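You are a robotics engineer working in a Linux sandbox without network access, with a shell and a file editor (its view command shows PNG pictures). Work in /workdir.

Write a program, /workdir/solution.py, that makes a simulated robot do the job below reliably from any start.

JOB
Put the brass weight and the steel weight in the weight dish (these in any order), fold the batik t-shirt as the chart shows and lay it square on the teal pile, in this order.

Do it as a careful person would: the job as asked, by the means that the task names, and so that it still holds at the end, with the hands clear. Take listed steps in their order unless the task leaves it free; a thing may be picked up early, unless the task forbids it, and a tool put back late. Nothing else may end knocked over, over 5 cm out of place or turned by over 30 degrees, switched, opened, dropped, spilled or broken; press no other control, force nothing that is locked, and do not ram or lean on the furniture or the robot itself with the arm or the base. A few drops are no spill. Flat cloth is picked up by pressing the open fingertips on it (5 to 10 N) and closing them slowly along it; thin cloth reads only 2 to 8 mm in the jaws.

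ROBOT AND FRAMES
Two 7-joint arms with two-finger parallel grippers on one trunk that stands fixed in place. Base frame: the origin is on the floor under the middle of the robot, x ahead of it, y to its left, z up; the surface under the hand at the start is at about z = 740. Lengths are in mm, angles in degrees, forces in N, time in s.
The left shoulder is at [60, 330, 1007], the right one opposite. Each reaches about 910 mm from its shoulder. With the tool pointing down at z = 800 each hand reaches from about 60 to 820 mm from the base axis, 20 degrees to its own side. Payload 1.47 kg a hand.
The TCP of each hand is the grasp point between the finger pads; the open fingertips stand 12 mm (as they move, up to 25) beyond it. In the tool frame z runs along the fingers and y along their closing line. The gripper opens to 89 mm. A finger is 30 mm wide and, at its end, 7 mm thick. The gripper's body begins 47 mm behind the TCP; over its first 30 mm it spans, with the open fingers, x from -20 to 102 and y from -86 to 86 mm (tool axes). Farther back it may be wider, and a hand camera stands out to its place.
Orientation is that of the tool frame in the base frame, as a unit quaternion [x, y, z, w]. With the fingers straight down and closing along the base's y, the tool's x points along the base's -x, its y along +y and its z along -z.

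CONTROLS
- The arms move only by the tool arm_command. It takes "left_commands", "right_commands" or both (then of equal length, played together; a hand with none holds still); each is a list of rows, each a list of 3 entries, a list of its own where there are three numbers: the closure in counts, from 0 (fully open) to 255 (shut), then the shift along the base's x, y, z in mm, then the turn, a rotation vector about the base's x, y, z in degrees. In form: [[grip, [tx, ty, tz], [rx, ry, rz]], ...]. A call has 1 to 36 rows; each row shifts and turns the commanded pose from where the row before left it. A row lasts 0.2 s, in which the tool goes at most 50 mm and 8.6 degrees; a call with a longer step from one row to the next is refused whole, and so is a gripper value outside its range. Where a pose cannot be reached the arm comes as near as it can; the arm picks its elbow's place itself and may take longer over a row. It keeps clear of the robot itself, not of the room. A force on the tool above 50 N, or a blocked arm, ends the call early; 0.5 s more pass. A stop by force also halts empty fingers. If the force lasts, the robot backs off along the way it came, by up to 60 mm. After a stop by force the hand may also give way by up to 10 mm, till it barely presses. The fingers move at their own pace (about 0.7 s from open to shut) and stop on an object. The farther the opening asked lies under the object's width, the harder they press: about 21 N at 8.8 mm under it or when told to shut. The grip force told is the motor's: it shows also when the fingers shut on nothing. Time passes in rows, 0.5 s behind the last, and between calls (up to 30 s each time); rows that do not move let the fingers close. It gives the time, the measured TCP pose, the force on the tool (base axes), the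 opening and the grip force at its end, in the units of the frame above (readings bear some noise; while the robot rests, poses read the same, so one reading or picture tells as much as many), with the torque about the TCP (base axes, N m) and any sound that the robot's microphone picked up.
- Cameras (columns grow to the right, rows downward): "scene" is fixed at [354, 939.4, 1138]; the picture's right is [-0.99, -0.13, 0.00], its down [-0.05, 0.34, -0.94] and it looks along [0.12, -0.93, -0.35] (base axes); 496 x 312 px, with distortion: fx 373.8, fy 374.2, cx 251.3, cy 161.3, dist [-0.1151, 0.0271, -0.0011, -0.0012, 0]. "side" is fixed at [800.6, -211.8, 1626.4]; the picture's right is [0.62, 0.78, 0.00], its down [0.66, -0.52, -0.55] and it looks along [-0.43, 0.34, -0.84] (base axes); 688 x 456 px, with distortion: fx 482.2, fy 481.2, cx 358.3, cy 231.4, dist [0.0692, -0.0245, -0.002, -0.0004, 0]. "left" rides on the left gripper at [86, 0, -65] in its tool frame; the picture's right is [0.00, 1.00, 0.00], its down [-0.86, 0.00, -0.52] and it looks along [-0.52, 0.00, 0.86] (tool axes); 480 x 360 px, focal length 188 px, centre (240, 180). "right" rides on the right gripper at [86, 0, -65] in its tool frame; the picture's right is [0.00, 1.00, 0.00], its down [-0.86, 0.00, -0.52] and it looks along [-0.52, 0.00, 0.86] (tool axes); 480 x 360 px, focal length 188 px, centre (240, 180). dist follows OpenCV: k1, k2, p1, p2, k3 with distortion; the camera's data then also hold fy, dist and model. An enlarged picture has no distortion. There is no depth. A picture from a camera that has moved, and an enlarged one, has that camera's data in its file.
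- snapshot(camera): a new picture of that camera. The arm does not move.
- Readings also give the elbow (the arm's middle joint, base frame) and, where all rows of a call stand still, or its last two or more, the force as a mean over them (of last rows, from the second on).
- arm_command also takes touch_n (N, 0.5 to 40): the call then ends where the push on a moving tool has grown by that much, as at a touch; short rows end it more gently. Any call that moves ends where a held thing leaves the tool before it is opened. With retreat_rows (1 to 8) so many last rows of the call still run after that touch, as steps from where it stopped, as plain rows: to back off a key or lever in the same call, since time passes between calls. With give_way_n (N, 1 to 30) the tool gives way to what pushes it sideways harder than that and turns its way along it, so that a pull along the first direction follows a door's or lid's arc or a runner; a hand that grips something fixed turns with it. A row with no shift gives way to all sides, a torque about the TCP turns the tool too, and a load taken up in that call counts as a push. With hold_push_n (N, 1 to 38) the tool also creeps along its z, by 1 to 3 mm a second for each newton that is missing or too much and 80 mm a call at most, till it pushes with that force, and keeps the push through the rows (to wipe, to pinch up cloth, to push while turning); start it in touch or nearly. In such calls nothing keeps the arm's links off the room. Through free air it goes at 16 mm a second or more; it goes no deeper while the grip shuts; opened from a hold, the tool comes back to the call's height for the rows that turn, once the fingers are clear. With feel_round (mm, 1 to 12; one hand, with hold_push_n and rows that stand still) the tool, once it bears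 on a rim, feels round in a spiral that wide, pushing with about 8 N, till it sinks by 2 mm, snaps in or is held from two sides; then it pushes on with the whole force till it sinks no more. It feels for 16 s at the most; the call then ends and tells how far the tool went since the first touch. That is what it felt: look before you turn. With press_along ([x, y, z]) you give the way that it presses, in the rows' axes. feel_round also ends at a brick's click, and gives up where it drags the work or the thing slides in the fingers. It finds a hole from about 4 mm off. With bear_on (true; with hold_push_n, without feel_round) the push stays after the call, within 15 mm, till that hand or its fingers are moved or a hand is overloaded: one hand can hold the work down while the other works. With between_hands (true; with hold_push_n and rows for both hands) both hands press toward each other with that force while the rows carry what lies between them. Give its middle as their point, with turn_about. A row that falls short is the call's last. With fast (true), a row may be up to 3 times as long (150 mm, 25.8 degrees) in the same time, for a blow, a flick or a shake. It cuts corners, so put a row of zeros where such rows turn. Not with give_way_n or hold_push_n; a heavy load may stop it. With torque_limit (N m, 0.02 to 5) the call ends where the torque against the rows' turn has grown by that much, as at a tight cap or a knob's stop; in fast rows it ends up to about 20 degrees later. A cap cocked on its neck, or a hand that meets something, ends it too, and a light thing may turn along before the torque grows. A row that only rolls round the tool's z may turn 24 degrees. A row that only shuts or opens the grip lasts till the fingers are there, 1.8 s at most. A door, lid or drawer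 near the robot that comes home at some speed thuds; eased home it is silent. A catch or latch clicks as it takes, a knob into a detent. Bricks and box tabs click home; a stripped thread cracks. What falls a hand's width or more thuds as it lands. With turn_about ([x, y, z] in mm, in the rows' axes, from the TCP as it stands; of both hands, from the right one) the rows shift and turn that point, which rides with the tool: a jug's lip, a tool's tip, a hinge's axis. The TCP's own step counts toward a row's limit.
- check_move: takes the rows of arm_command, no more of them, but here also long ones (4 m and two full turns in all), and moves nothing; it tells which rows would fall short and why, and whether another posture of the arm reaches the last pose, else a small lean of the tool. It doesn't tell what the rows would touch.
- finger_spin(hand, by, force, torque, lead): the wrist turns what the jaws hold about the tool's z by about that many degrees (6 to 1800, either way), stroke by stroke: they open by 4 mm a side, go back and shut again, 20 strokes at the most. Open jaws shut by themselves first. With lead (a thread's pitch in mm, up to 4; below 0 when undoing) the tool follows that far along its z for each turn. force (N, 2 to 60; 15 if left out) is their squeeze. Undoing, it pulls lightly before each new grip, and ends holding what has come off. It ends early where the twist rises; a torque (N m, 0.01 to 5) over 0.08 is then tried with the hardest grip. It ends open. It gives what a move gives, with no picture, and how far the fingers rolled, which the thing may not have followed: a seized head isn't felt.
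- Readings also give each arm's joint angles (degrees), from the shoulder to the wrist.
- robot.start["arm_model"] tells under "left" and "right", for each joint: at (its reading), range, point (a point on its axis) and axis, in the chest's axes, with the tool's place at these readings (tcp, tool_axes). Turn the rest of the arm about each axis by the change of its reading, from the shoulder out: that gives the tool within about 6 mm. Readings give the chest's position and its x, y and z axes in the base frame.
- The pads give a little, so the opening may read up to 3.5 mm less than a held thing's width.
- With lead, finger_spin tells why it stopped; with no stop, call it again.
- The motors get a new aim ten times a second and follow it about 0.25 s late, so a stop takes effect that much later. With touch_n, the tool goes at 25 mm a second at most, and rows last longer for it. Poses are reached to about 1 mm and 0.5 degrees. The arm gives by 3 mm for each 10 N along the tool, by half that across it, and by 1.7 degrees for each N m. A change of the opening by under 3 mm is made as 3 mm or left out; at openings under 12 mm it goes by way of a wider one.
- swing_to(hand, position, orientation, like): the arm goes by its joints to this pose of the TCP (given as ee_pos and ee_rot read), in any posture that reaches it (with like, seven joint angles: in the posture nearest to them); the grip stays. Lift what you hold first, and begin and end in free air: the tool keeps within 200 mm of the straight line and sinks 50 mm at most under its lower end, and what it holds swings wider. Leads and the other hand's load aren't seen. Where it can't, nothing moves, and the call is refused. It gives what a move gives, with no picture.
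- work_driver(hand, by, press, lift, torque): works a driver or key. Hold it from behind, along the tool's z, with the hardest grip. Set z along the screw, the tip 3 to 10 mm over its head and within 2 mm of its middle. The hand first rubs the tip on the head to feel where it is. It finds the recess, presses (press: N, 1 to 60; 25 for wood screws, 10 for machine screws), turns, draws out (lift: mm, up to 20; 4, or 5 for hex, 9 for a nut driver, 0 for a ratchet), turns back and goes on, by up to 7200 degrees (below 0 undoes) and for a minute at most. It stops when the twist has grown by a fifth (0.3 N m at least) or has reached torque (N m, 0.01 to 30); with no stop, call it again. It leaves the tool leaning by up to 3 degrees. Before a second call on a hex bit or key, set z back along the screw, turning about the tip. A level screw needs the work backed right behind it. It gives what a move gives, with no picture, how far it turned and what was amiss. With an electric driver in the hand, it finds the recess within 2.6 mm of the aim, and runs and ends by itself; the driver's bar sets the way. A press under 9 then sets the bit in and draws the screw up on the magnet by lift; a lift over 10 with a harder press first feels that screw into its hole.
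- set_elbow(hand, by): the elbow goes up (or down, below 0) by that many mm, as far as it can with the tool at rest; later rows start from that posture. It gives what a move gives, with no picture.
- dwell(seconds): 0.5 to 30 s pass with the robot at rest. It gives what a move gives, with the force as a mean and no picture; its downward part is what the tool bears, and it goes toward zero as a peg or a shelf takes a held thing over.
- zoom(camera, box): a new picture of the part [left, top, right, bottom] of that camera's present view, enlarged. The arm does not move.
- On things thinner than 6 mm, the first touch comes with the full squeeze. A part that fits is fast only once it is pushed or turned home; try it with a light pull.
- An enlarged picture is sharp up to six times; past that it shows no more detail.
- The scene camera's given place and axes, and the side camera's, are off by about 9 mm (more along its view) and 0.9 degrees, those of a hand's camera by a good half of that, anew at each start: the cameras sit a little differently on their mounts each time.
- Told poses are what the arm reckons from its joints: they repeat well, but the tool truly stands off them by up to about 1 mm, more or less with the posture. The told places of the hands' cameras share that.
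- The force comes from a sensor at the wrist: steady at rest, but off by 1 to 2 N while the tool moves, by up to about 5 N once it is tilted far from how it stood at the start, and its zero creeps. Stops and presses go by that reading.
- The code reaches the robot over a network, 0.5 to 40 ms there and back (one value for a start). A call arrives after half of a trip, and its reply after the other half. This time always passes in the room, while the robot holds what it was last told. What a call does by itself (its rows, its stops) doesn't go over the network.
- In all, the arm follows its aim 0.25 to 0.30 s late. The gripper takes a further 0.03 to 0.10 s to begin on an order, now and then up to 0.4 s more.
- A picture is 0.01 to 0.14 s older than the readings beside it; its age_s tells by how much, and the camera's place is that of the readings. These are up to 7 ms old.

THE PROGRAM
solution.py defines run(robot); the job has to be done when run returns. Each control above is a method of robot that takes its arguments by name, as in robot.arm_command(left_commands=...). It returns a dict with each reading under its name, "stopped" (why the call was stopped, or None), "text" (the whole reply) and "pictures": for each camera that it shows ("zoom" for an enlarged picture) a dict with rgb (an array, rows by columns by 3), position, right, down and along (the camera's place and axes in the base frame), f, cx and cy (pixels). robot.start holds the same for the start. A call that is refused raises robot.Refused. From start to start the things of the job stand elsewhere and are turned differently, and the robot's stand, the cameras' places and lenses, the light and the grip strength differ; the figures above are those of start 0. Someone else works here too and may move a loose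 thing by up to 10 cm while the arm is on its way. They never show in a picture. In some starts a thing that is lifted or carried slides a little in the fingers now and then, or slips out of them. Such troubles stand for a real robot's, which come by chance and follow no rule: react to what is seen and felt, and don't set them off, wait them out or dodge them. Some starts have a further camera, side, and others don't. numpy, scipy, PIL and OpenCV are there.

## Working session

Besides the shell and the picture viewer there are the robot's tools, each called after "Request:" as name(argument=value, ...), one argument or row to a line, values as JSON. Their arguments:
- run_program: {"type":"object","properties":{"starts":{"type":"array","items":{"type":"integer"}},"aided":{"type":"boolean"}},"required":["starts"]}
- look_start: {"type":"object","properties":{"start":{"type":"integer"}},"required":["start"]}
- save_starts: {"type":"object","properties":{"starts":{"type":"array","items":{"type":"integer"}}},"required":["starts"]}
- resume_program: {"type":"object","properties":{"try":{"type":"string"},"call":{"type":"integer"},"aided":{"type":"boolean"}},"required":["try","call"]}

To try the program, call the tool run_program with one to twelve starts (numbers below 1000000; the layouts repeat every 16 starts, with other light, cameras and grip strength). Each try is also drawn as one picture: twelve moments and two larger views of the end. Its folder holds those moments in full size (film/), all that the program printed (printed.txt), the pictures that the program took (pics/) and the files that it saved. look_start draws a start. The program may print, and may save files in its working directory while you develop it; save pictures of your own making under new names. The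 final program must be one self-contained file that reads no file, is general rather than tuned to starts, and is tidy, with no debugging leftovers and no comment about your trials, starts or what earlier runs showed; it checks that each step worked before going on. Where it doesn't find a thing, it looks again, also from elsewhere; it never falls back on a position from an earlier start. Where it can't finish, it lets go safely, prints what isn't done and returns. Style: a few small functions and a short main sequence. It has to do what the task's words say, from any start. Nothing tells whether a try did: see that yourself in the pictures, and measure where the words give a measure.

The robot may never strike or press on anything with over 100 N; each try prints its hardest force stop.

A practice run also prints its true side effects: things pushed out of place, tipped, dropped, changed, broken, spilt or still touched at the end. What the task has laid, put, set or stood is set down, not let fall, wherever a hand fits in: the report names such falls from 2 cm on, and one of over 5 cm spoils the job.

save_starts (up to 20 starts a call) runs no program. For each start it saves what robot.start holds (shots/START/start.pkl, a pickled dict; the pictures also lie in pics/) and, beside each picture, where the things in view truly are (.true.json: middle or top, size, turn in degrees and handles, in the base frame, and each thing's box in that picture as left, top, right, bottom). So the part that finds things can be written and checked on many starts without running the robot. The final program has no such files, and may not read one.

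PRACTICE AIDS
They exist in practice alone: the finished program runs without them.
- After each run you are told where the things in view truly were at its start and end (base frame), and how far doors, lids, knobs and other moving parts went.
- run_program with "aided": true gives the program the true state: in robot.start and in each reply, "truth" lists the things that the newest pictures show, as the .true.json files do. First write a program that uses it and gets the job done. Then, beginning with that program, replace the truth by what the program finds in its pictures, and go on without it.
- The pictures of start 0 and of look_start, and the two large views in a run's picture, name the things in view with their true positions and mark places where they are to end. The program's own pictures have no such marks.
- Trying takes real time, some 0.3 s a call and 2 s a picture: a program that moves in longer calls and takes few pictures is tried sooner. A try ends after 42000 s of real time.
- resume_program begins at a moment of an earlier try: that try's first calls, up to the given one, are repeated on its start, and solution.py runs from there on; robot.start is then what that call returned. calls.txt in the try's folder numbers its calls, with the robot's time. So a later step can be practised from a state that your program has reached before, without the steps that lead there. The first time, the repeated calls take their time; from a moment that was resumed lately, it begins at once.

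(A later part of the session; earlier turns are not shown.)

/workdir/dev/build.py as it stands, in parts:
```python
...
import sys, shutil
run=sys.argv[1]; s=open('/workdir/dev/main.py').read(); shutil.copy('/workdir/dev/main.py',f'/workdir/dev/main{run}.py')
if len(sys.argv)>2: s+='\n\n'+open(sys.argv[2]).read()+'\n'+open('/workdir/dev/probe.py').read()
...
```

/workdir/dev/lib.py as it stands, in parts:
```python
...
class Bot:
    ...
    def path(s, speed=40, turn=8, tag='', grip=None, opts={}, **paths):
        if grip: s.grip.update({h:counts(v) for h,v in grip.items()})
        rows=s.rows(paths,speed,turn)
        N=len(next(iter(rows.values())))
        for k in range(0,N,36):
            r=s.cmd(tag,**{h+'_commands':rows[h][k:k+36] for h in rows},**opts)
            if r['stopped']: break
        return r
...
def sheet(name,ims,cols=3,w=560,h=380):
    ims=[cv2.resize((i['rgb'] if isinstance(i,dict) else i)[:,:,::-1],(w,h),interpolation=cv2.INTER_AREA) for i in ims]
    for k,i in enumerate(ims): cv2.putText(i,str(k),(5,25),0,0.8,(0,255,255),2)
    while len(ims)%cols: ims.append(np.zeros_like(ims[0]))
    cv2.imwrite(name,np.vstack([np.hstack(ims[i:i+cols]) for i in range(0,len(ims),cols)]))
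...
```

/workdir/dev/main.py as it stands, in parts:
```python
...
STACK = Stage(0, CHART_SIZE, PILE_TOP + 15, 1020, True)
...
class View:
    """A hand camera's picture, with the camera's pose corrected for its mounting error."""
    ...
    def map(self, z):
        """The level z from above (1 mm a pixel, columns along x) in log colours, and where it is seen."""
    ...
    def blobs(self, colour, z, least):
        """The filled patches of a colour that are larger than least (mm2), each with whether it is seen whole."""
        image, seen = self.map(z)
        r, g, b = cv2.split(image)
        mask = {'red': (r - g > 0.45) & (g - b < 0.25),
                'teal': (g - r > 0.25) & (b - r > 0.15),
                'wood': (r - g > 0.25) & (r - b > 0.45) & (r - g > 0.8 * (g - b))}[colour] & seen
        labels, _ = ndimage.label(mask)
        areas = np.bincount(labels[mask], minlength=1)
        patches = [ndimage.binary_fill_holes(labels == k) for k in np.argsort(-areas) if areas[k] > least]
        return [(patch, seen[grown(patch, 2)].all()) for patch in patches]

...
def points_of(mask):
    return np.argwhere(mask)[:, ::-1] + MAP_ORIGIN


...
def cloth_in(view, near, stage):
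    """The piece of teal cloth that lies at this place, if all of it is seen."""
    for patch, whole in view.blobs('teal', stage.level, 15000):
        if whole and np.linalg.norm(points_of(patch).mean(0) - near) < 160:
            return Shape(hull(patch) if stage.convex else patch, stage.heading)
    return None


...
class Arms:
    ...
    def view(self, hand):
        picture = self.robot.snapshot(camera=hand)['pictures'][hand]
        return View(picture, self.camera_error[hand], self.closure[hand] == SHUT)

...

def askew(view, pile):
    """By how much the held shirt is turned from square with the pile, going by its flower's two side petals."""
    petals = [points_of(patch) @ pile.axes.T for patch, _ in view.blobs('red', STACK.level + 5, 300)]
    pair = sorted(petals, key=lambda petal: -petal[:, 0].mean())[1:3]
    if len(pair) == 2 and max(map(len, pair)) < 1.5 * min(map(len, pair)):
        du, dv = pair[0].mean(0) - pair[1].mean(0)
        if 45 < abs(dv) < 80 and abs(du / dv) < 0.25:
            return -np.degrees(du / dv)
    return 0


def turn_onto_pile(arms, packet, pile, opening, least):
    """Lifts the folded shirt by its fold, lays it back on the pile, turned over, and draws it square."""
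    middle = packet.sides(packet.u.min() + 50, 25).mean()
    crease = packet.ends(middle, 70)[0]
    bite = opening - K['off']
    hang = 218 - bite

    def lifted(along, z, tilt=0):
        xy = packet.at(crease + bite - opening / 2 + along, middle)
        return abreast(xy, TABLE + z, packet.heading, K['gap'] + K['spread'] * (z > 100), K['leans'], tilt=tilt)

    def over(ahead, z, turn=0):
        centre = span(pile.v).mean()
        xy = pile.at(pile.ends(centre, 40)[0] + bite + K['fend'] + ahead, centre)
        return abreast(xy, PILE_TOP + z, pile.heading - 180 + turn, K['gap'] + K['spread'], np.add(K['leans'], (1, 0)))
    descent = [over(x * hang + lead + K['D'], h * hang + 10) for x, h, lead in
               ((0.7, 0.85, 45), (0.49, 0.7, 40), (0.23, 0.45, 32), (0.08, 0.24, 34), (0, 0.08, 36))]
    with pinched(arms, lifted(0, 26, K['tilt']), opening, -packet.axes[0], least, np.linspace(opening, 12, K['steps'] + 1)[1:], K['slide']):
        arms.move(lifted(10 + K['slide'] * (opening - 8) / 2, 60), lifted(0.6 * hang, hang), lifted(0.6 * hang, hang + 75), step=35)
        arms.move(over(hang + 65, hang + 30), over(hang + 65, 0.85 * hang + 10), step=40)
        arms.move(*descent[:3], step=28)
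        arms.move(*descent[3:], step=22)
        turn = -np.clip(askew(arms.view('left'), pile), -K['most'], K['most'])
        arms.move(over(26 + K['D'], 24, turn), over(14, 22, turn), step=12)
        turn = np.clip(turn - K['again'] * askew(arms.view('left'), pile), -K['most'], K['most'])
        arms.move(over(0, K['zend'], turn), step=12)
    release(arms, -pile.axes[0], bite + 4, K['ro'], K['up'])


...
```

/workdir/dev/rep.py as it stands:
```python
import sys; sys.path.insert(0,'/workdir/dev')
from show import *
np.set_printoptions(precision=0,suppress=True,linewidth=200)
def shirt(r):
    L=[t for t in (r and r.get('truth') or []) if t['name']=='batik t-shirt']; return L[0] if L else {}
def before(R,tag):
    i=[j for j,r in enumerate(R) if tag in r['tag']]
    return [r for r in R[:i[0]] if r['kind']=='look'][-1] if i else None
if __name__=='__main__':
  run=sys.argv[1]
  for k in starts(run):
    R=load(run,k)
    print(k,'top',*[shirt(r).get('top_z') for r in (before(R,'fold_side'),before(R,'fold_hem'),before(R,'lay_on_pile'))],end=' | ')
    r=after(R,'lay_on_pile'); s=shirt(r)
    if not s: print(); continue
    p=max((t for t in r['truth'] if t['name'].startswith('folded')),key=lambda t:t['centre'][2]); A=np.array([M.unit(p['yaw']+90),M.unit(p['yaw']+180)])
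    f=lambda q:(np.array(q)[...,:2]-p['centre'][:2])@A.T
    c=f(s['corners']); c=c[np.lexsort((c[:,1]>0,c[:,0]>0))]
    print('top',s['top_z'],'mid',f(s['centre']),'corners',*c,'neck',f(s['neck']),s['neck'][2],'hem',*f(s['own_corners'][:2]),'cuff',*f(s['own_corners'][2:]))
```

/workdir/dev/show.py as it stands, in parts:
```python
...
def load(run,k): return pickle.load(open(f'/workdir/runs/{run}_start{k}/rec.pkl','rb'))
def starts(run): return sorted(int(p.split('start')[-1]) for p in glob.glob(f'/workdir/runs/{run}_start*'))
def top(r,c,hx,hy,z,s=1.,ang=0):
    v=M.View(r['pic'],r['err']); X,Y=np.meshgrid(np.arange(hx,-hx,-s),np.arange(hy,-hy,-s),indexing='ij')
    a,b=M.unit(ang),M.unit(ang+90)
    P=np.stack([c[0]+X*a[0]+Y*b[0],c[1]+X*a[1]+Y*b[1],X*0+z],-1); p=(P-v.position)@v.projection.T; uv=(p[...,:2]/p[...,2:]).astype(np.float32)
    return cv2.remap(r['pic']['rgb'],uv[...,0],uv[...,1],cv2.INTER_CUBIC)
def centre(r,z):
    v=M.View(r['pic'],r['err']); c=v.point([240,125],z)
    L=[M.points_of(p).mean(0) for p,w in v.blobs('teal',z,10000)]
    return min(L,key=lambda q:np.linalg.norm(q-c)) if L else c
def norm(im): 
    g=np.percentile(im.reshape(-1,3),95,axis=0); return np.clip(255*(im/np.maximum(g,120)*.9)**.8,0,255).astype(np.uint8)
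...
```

View /tmp/d.png

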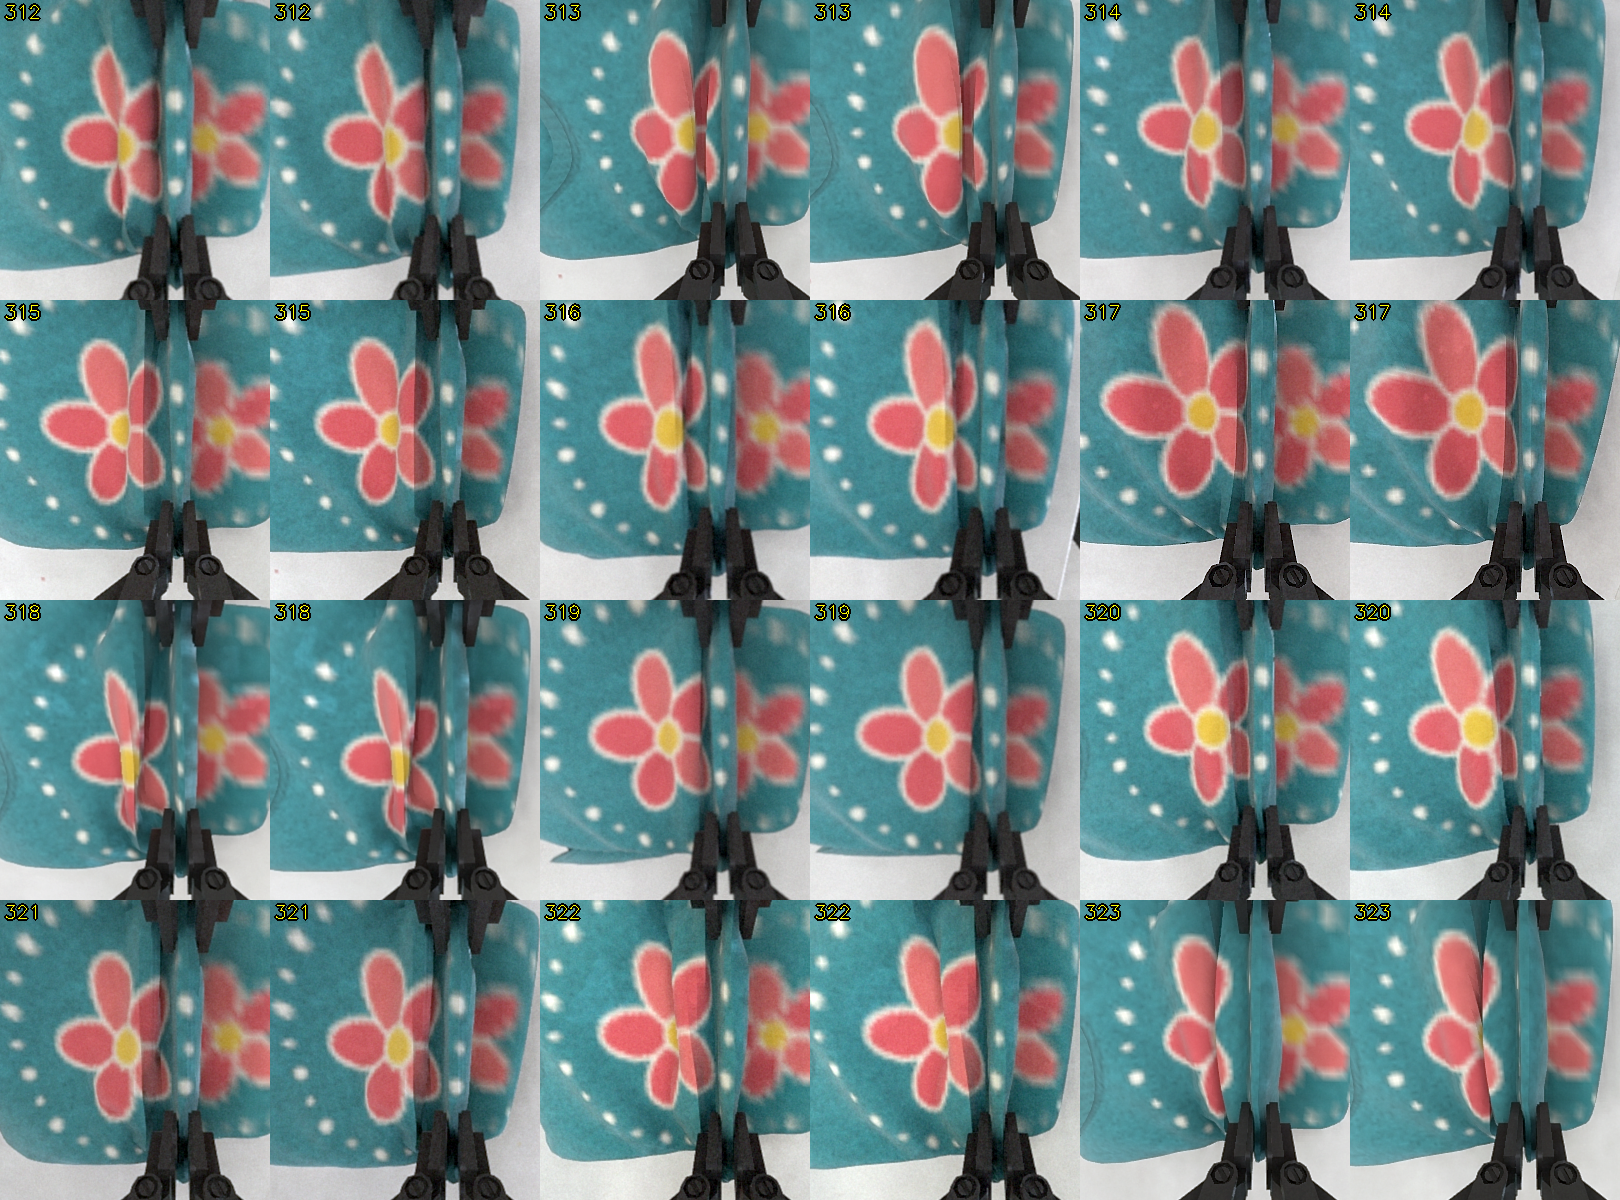

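```bash
cd /workdir; cat > /tmp/t.py <<'E'
import sys,re; sys.path.insert(0,'/workdir/dev')
from rep import *
np.set_printoptions(precision=0,suppress=True,linewidth=200)
V=lambda r,s=False:M.View(r['pic'],r['err'],s)
ims=[];lab=[]
for run in ('022','021'):
  for k in starts(run):
    R=load(run,k)
    sp=[x for x in R if x['tag']=='slide_pile'][0]; p=max([t for t in sp['truth'] if t['name'].startswith('folded')],key=lambda t:t['centre'][2])
    pile=M.cloth_in(V(sp),p['centre'][:2],M.PILE); f=lambda q:(np.array(q)[...,:2]-pile.middle)@pile.axes.T
    I=[j for j,r in enumerate(R) if 'turn_onto_pile' in r['tag']]
    L=[R[j] for j in I if R[j]['kind']=='look']+[R[j] for j in I if R[j]['tag'].endswith('release') and R[j].get('hand')=='left']
    out=[]
    for r in L:
        t=shirt(r) or shirt(R[I[-1]]); v=V(r,True); v.clear[:290,:180]=1; q=f(M.points_of(v.blobs('teal',795,5000)[0][0])); c=f(r['pic']['position'])[0]
        out+=['| n',f(t['neck'])[1].round(),np.array([q[abs(q[:,0]-c-u)<5,1].max() if (abs(q[:,0]-c-u)<5).any() else 0 for u in (60,90,120,140)])]
    post=[r for r in R[I[-1]:] if r['kind']=='look'][0]; q=f(M.cloth_in(V(post),p['centre'][:2],M.STACK).points); m=abs(q[:,0]-60)<20
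    print(k,*out,'| end n',f(shirt(post)['neck'])[1].round(),q[m,1].max().round(),q[m,1].min().round())
    if run=='022':
        im=norm(top(L[0],pile.middle+30*pile.axes[0],150,150,795,.8,pile.heading)).copy(); cv2.rectangle(im,(75,87),(300,362),(255,255,0),1); ims.append(im); lab.append(k)
sheet('/tmp/d.png',ims,lab,4,(375,375))
E
python /tmp/t.py
```

```text
312 | n 0.0 [ 95.  99. 100.  99.] | n -1.0 [ 95.  99. 102. 103.] | n -1.0 [ 95.  98. 102. 102.] | end n -7.0 96.0 -99.0
313 | n 10.0 [ 99. 103. 106. 105.] | n 5.0 [ 97. 101. 103. 105.] | n 4.0 [ 96. 101. 103. 105.] | end n -4.0 100.0 -97.0
314 | n -2.0 [97. 98. 99. 99.] | n 2.0 [ 99. 101. 103. 104.] | n 3.0 [100. 101. 104. 105.] | end n 8.0 106.0 -91.0
315 | n -7.0 [95. 94. 93. 87.] | n 0.0 [100. 102. 104. 105.] | n 3.0 [100. 103. 105. 106.] | end n -1.0 105.0 -91.0
316 | n -8.0 [95. 97. 91. 51.] | n 1.0 [100. 101. 101. 101.] | n 2.0 [100. 101. 101. 103.] | end n 4.0 107.0 -89.0
317 | n -5.0 [92. 93. 91. 87.] | n 17.0 [103. 106. 107. 107.] | n 12.0 [100. 104. 106. 106.] | end n 9.0 108.0 -85.0
318 | n 17.0 [103. 106. 105. 100.] | n 18.0 [103. 108. 109. 108.] | n 19.0 [102. 108. 110. 111.] | end n 18.0 104.0 -88.0
319 | n -11.0 [ 97. 101.  99.  80.] | n -1.0 [97. 99. 98. 90.] | n -0.0 [97. 97. 96. 91.] | end n -2.0 105.0 -94.0
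320 | n 12.0 [100. 105. 105. 103.] | n -2.0 [ 96. 100. 102. 101.] | n -5.0 [ 95.  99. 101. 100.] | end n -3.0 101.0 -109.0
321 | n 0.0 [98. 98. 94. 71.] | n 12.0 [104. 105. 107. 106.] | n 15.0 [104. 105. 107. 107.] | end n 9.0 106.0 -87.0
322 | n 1.0 [92. 96. 96. 87.] | n 4.0 [ 95.  99. 103. 104.] | n 5.0 [ 95.  99. 103. 104.] | end n 5.0 101.0 -88.0
323 | n 21.0 [ 95. 101. 105. 102.] | n 20.0 [ 93.  99. 105. 105.] | n 21.0 [ 94.  99. 106. 107.] | end n 21.0 105.0 -85.0
300 | n -5.0 [101. 104. 105. 106.] | end n -3.0 104.0 -96.0
301 | n -6.0 [86. 89. 90. 94.] | end n -2.0 95.0 -94.0
302 | n 2.0 [94. 97. 98. 98.] | end n -0.0 95.0 -101.0
303 | n 21.0 [91. 91. 91. 91.] | end n 18.0 104.0 -87.0
304 | n -14.0 [90. 91. 93. 96.] | end n -14.0 98.0 -100.0
305 | n 9.0 [ 96. 102. 105. 104.] | end n 8.0 102.0 -86.0
306 | n 26.0 [103. 110. 116. 118.] | end n 24.0 113.0 -89.0
307 | n 2.0 [ 92.  96.  98. 100.] | end n -5.0 95.0 -97.0
308 | n 12.0 [101. 109. 113. 112.] | end n 8.0 97.0 -88.0
309 | n -24.0 [ 93.  98. 102. 103.] | end n -31.0 103.0 -107.0
310 | n -16.0 [96. 96. 97. 97.] | end n -15.0 101.0 -95.0
311 | n 2.0 [94. 96. 97. 98.] | end n 4.0 99.0 -85.0
```

View /tmp/d.png

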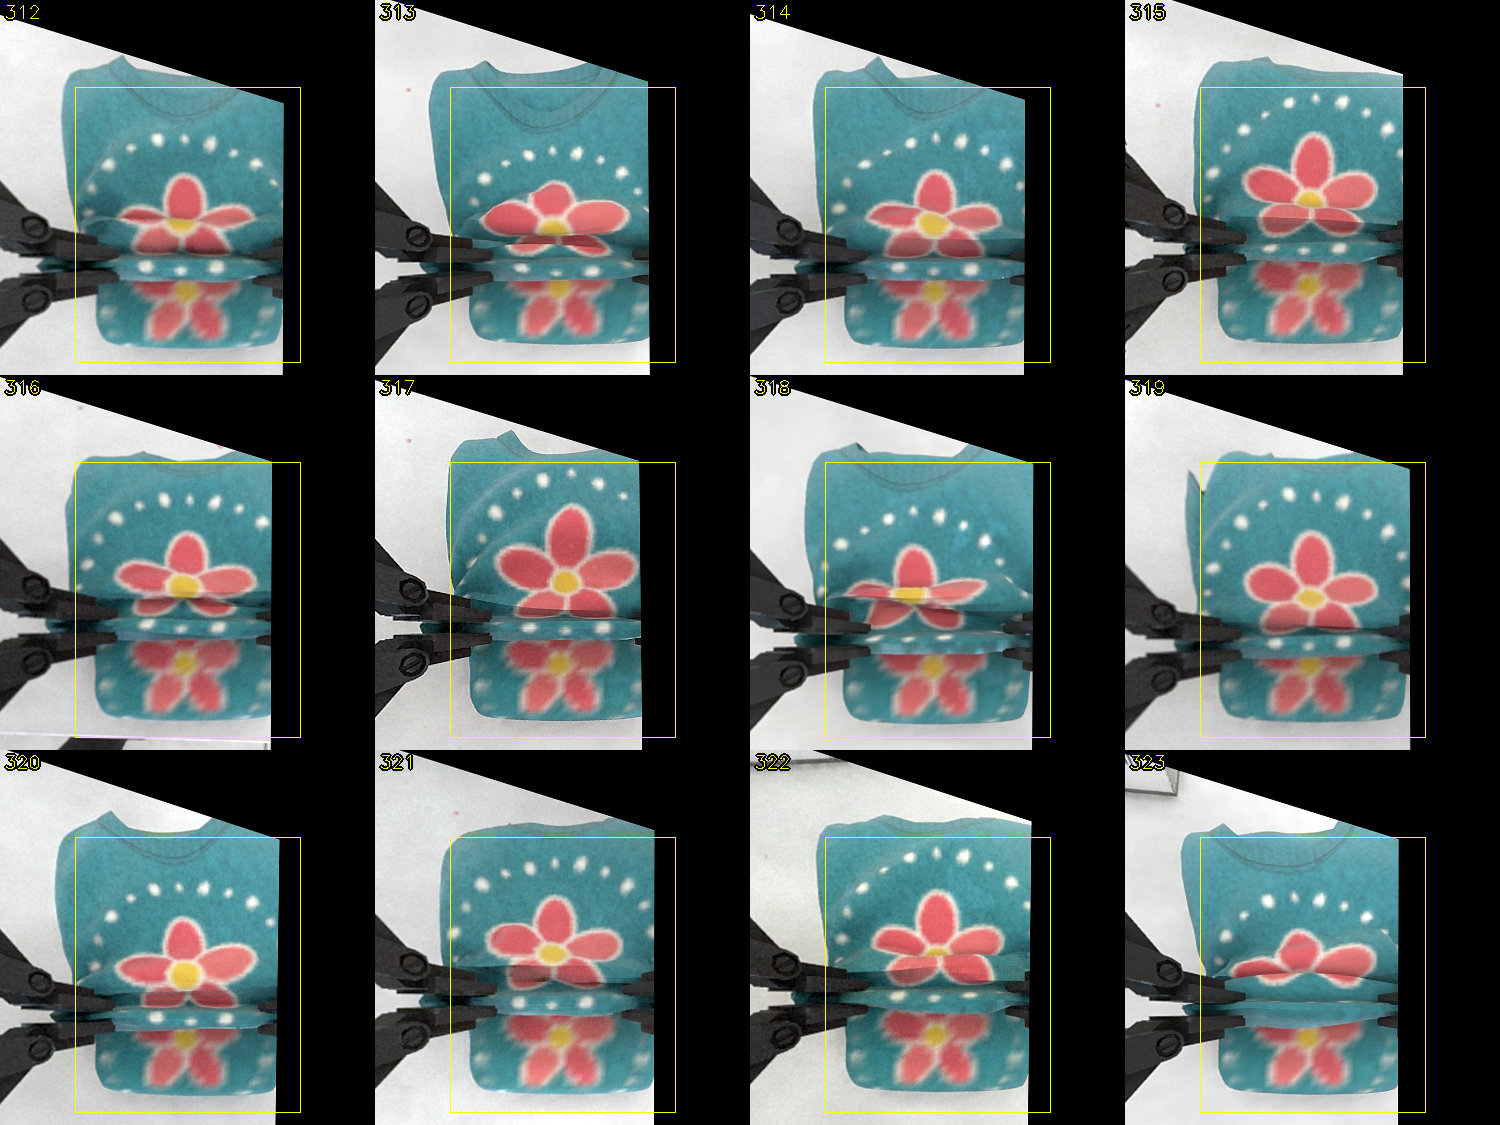

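```bash
cd /workdir; python - <<'E'
s=open('dev/main.py').read()
def rep(a,b):
    global s
    assert s.count(a)==1,(a,s.count(a)); s=s.replace(a,b)
rep("""                'teal': (g - r > 0.25) & (b - r > 0.15),
""","""                'teal': (g - r > 0.25) & (b - r > 0.15),
                'white': (g - r < 0.25) & (r > -0.8),
""")
a=s.index("def askew"); b=s.index("def turn_onto_pile")
s=s[:a]+'''def askew(view, pile):
    """How far to the left of the pile's middle line the held shirt's ring of dots has its top; 0 if it is not seen."""
    cloth = view.blobs('teal', STACK.level + 5, 5000)
    dots = [(points_of(patch) - pile.middle) @ pile.axes.T for patch, _ in view.blobs('white', STACK.level + 5, 8)
            if cloth and patch.sum() < 200 and cloth[0][0][patch].all()]
    dots = sorted(dots, key=lambda dot: -dot[:, 0].mean())[:4]
    large = [dot.mean(0) for dot in dots if len(dot) > 0.55 * max(map(len, dots))]
    if len(large) < 2 or (abs(abs(large[0] - large[1]) - [0, 38]) > 10).any():
        return 0
    return (large[0] + large[1])[1] / 2


'''+s[b:]
open('dev/main.py','w').write(s)
E
cat > /tmp/t.py <<'E'
import sys,re; sys.path.insert(0,'/workdir/dev')
from rep import *
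np.set_printoptions(precision=0,suppress=True,linewidth=200)
V=lambda r,s=False:M.View(r['pic'],r['err'],s)
D=[]
for run in ('022','021'):
  for k in starts(run):
    R=load(run,k)
    sp=[x for x in R if x['tag']=='slide_pile'][0]; p=max([t for t in sp['truth'] if t['name'].startswith('folded')],key=lambda t:t['centre'][2])
    pile=M.cloth_in(V(sp),p['centre'][:2],M.PILE); f=lambda q:(np.array(q)[...,:2]-pile.middle)@pile.axes.T
    I=[j for j,r in enumerate(R) if 'turn_onto_pile' in r['tag']]
    L=[R[j] for j in I if R[j]['kind']=='look']+[R[j] for j in I if R[j]['tag'].endswith('release') and R[j].get('hand')=='left']
    out=[]
    for n,r in enumerate(L):
        t=shirt(r) or shirt(R[I[-1]]); v=V(r,True); a=M.askew(v,pile); out+=['| n %.0f a %.1f'%(f(t['neck'])[1],a)]; D.append((a,f(t['neck'])[1]))
        if n==0:
            cloth=v.blobs('teal',802,5000); dots=[(M.points_of(q)-pile.middle)@pile.axes.T for q,_ in v.blobs('white',802,8) if q.sum()<200 and cloth[0][0][q].all()]
            dots=sorted(dots,key=lambda d:-d[:,0].mean())[:4]; info=[np.r_[d.mean(0),len(d)] for d in dots]
    print(k,*out,*info)
D=np.array([d for d in D if d[0]]); c=np.polyfit(*D.T,1); print(c.round(2).tolist(),np.std(np.polyval(c,D[:,0])-D[:,1]))
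E
python /tmp/t.py
```

```text
312 | n 0 a 2.8 | n -1 a 2.6 | n -1 a 2.2 [63.  2. 24.] [63. 23. 73.] [ 59. -17.  78.] [57. 43. 26.]
313 | n 10 a 7.9 | n 5 a 6.1 | n 4 a 5.5 [55.  8. 17.] [ 53. -10.  58.] [52. 26. 47.] [ 48. -28.  19.]
314 | n -2 a 1.8 | n 2 a 4.1 | n 3 a 5.1 [64.  2. 24.] [ 62. -17.  71.] [61. 21. 46.] [ 55. -35.  22.]
315 | n -7 a -2.0 | n 0 a 4.5 | n 3 a 5.6 [95. -2. 22.] [ 92. -22.  69.] [92. 18. 51.] [ 85. -41.  25.]
316 | n -8 a -1.0 | n 1 a 3.9 | n 2 a 5.3 [75. 18. 65.] [75. -1. 20.] [ 73. -20.  66.] [70. 37. 23.]
317 | n -5 a -5.5 | n 17 a 9.8 | n 12 a 6.1 [95. -6. 23.] [90. 16. 81.] [ 87. -26.  59.] [80. 35. 32.]
318 | n 17 a 18.0 | n 18 a 18.7 | n 19 a 18.8 [66. 19. 21.] [62. -1. 75.] [60. 37. 53.] [ 55. -19.  19.]
319 | n -11 a -2.5 | n -1 a 3.8 | n -0 a 4.1 [79. 18. 77.] [77. -3. 29.] [ 72. -23.  81.] [71. 38. 23.]
320 | n 12 a 6.9 | n -2 a -0.9 | n -5 a -2.7 [65.  7. 16.] [ 64. -12.  60.] [63. 26. 56.] [ 61. -30.  21.]
321 | n 0 a 5.5 | n 12 a 11.9 | n 15 a 12.9 [84.  6. 23.] [ 83. -14.  73.] [80. 25. 60.] [ 77. -32.  25.]
322 | n 1 a 1.0 | n 4 a 0.0 | n 5 a 0.0 [92.  1. 28.] [ 89. -19.  73.] [89. 22. 56.] [ 82. -39.  25.]
323 | n 21 a 14.6 | n 20 a 15.0 | n 21 a 16.0 [57. 14. 22.] [55. -5. 61.] [55. 34. 72.] [ 51. -23.  19.]
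300 | n -5 a -0.3 [29. 19. 72.] [28. -1. 21.] [ 24. -20.  68.] [23. 38. 28.]
301 | n -6 a 2.9 [45. 24. 58.] [ 38. -18.  89.] [ 25. -35.  26.] [19. 60. 19.]
302 | n 2 a 5.6 [18. 26. 41.] [18.  5. 14.] [ 15. -14.  46.] [12. 45. 17.]
303 | n 21 a 4.8 [44. 59. 28.] [ 28. -60.  37.] [-69. -19.  64.] [-72.  28.  79.]
304 | n -14 a 0.0 [ 30. -23.  33.] [ 22. -40.  10.] [ 14. -56.  11.] [14. 46. 47.]
305 | n 9 a 9.6 [23. 11. 14.] [22. -9. 64.] [18. 29. 56.] [ 15. -28.  19.]
306 | n 26 a 0.0 [27. -2. 72.] [25. 18. 12.] [ 19. -21.  22.] [16. 37. 41.]
307 | n 2 a 1.6 [49.  1. 28.] [43. 23. 85.] [ 38. -20.  48.] [31. 43. 30.]
308 | n 12 a 8.0 [12.  8. 20.] [ 10. -12.  58.] [10. 28. 62.] [  6. -31.  17.]
309 | n -24 a -15.1 [ 46. -15.  29.] [46.  5. 76.] [ 43. -35.  79.] [38. 24. 19.]
310 | n -16 a -2.5 [41. -3. 21.] [41. 16. 54.] [ 39. -21.  65.] [38. 36. 21.]
311 | n 2 a 4.2 [ 26. -15.  57.] [25.  5. 18.] [20. 23. 46.] [ 19. -33.  10.]
[1.39, -3.26] 4.35059017232714
```

View /tmp/c.png

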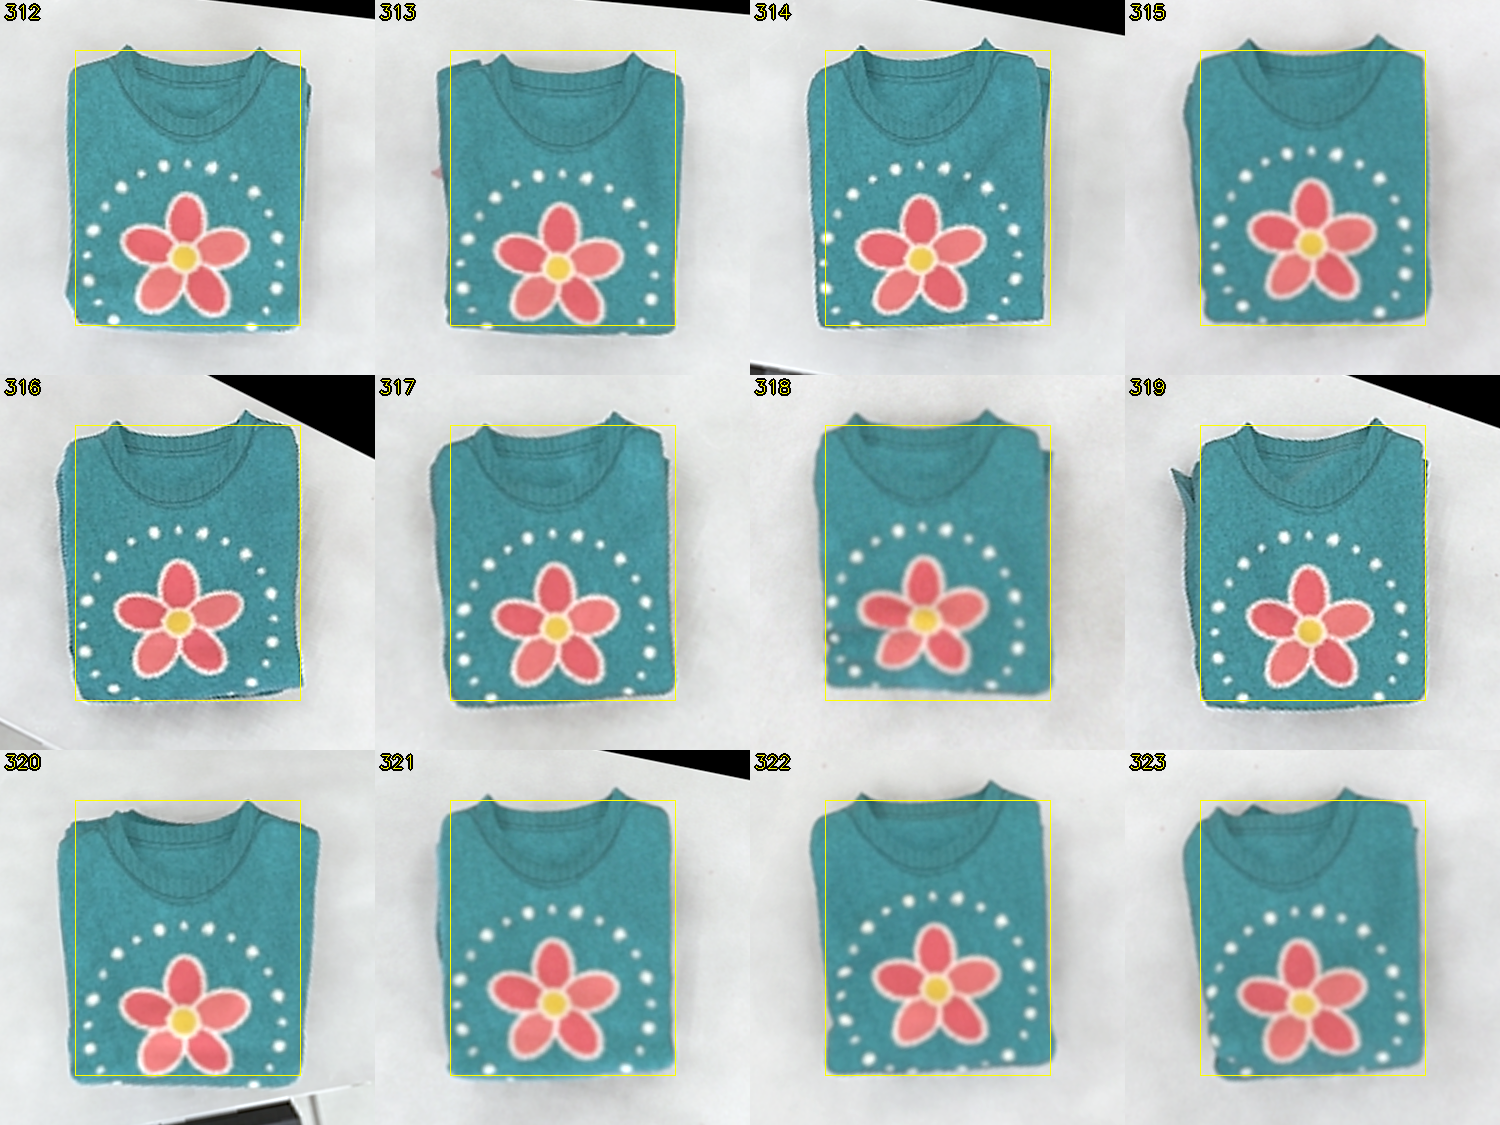

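View /tmp/a.png

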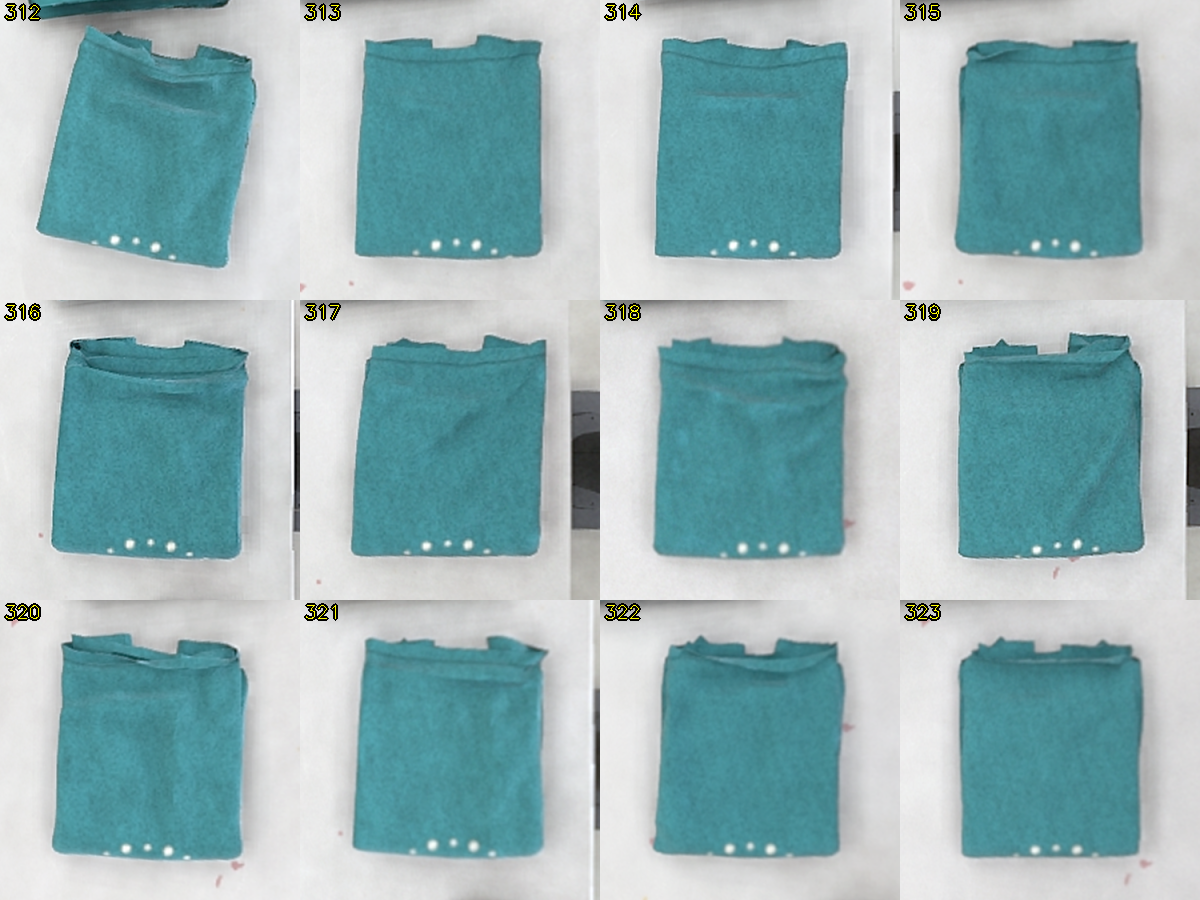

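```bash
cd /workdir; for k in 312 318; do grep -E "^cloth|^collar|\[fold_hem\]|fold_hem/release\]" runs/022_start$k/log.txt | head -12 | cut -c1-200; done; python - <<'E'
import sys; sys.path.insert(0,'/workdir/dev')
from rep import *
ims=[];lab=[]
for k in (312,318,319,323):
    R=load('022',k)
    for tag,h in (('fold_side',260),('fold_hem',260)):
        r=before(R,tag); ims.append(norm(top(r,centre(r,744),h,h,744,1.3,-90))); lab.append(k)
    i=[j for j,r in enumerate(R) if r['tag']=='fold_hem:release'][-1]; ims.append(norm(R[i]['pic']['rgb'])); lab.append(k)
    r=R[i+1]; ims.append(norm(top(r,centre(r,744),h,h,744,1.3,-90))); lab.append(k)
sheet('/tmp/d.png',ims,lab,4,(400,400))
E
```

```text
cloth 0 (450, 505) -> -0.25 [487.1 -29.7] [448.9 517. ]
cloth -90 (450, 342) -> -89.75 [443.2 -27.3] [448.4 344.3]
cloth -90 (450, 190) -> -92.0 [395.5 -28.1] [442.5 186.8]
[fold_hem] t=216 real=2716  | l [324.   -2.  878.6  -1.8   9.4  -0. ] Fxy0,0 Fz-0.5 o=4.3 | r [464.9  -9.8 873.5 178.2  -2.1   0.1] Fxy-1,0 Fz0.3 o=3.5
collar [128.3 395.9] [  1.1 -13.2]
[fold_hem] t=219 real=2839  | l [309.9 -94.9 756.5  -3.6  10.2  -0.7] Fxy0,0 Fz1.2 o=4.3 | r [ 449.5 -103.1  754.8  176.6   -2.1    0.2] Fxy-1,0 Fz1.8 o=3.5
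[fold_hem/release] t=221 real=2955  | l [ 307.7 -138.1  755.3   -4.1   10.1   -0.5] Fxy-0,1 Fz-0.3 o=21.6 | r [ 448.7 -148.1  752.9  176.3   -1.9    0.2] Fxy-0,0 Fz1.7 o=21.6
cloth -90 (225, 192) -> -102.5 [394.5 -52.7] [218.2 194.7]
cloth 0 [220 180] -> 9.75 [ 429.3 -449.7] [220.7 182.2]
cloth 0 [220 180] -> 10.25 [ 429.7 -449.4] [221.2 183.1]
cloth 0 [220 180] -> 2.75 [ 415.5 -279.6] [220.  182.7]
cloth -90 (225, 192) -> -102.25 [394.1 -52.8] [218.4 193.8]
cloth 0 (450, 505) -> -0.25 [442.4 -32.1] [445.2 514. ]
cloth -90 (450, 342) -> -89.5 [446.6 -19.5] [446.6 334.7]
cloth -90 (450, 190) -> -90.75 [407.3 -20.5] [445.2 191.5]
[fold_hem] t=223 real=2502  | l [335.3  -4.  879.4  -0.6   9.5  -0. ] Fxy0,1 Fz0.1 o=4.1 | r [475.1  -7.6 874.9 179.4  -2.2   0. ] Fxy-1,0 Fz-0.3 o=6.0
collar [136.7 407.1] [-1.5 -8.8]
[fold_hem] t=226 real=2645  | l [327.7 -94.2 756.2  -2.   10.1  -0.2] Fxy0,0 Fz1.0 o=4.1 | r [468.5 -98.9 754.4 178.2  -2.2  -0.1] Fxy-0,0 Fz2.3 o=6.0
[fold_hem/release] t=228 real=2792  | l [ 326.6 -139.   756.1   -1.8    9.9   -0.4] Fxy0,0 Fz0.2 o=22.1 | r [ 466.3 -143.5  753.3  178.2   -2.1    0. ] Fxy-1,1 Fz-0.5 o=22.1
cloth -90 (225, 192) -> -91.5 [401.5 -35.6] [221.3 190.1]
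cloth 0 [220 180] -> -19.5 [ 443.  -426.2] [220.  182.4]
cloth 0 [220 180] -> -19.25 [ 442.5 -425. ] [220.5 182.8]
cloth 0 [220 180] -> 2.75 [ 461.  -281.8] [218.5 181.2]
cloth -90 (225, 192) -> -91.25 [402.  -37.5] [220.1 189.2]
```

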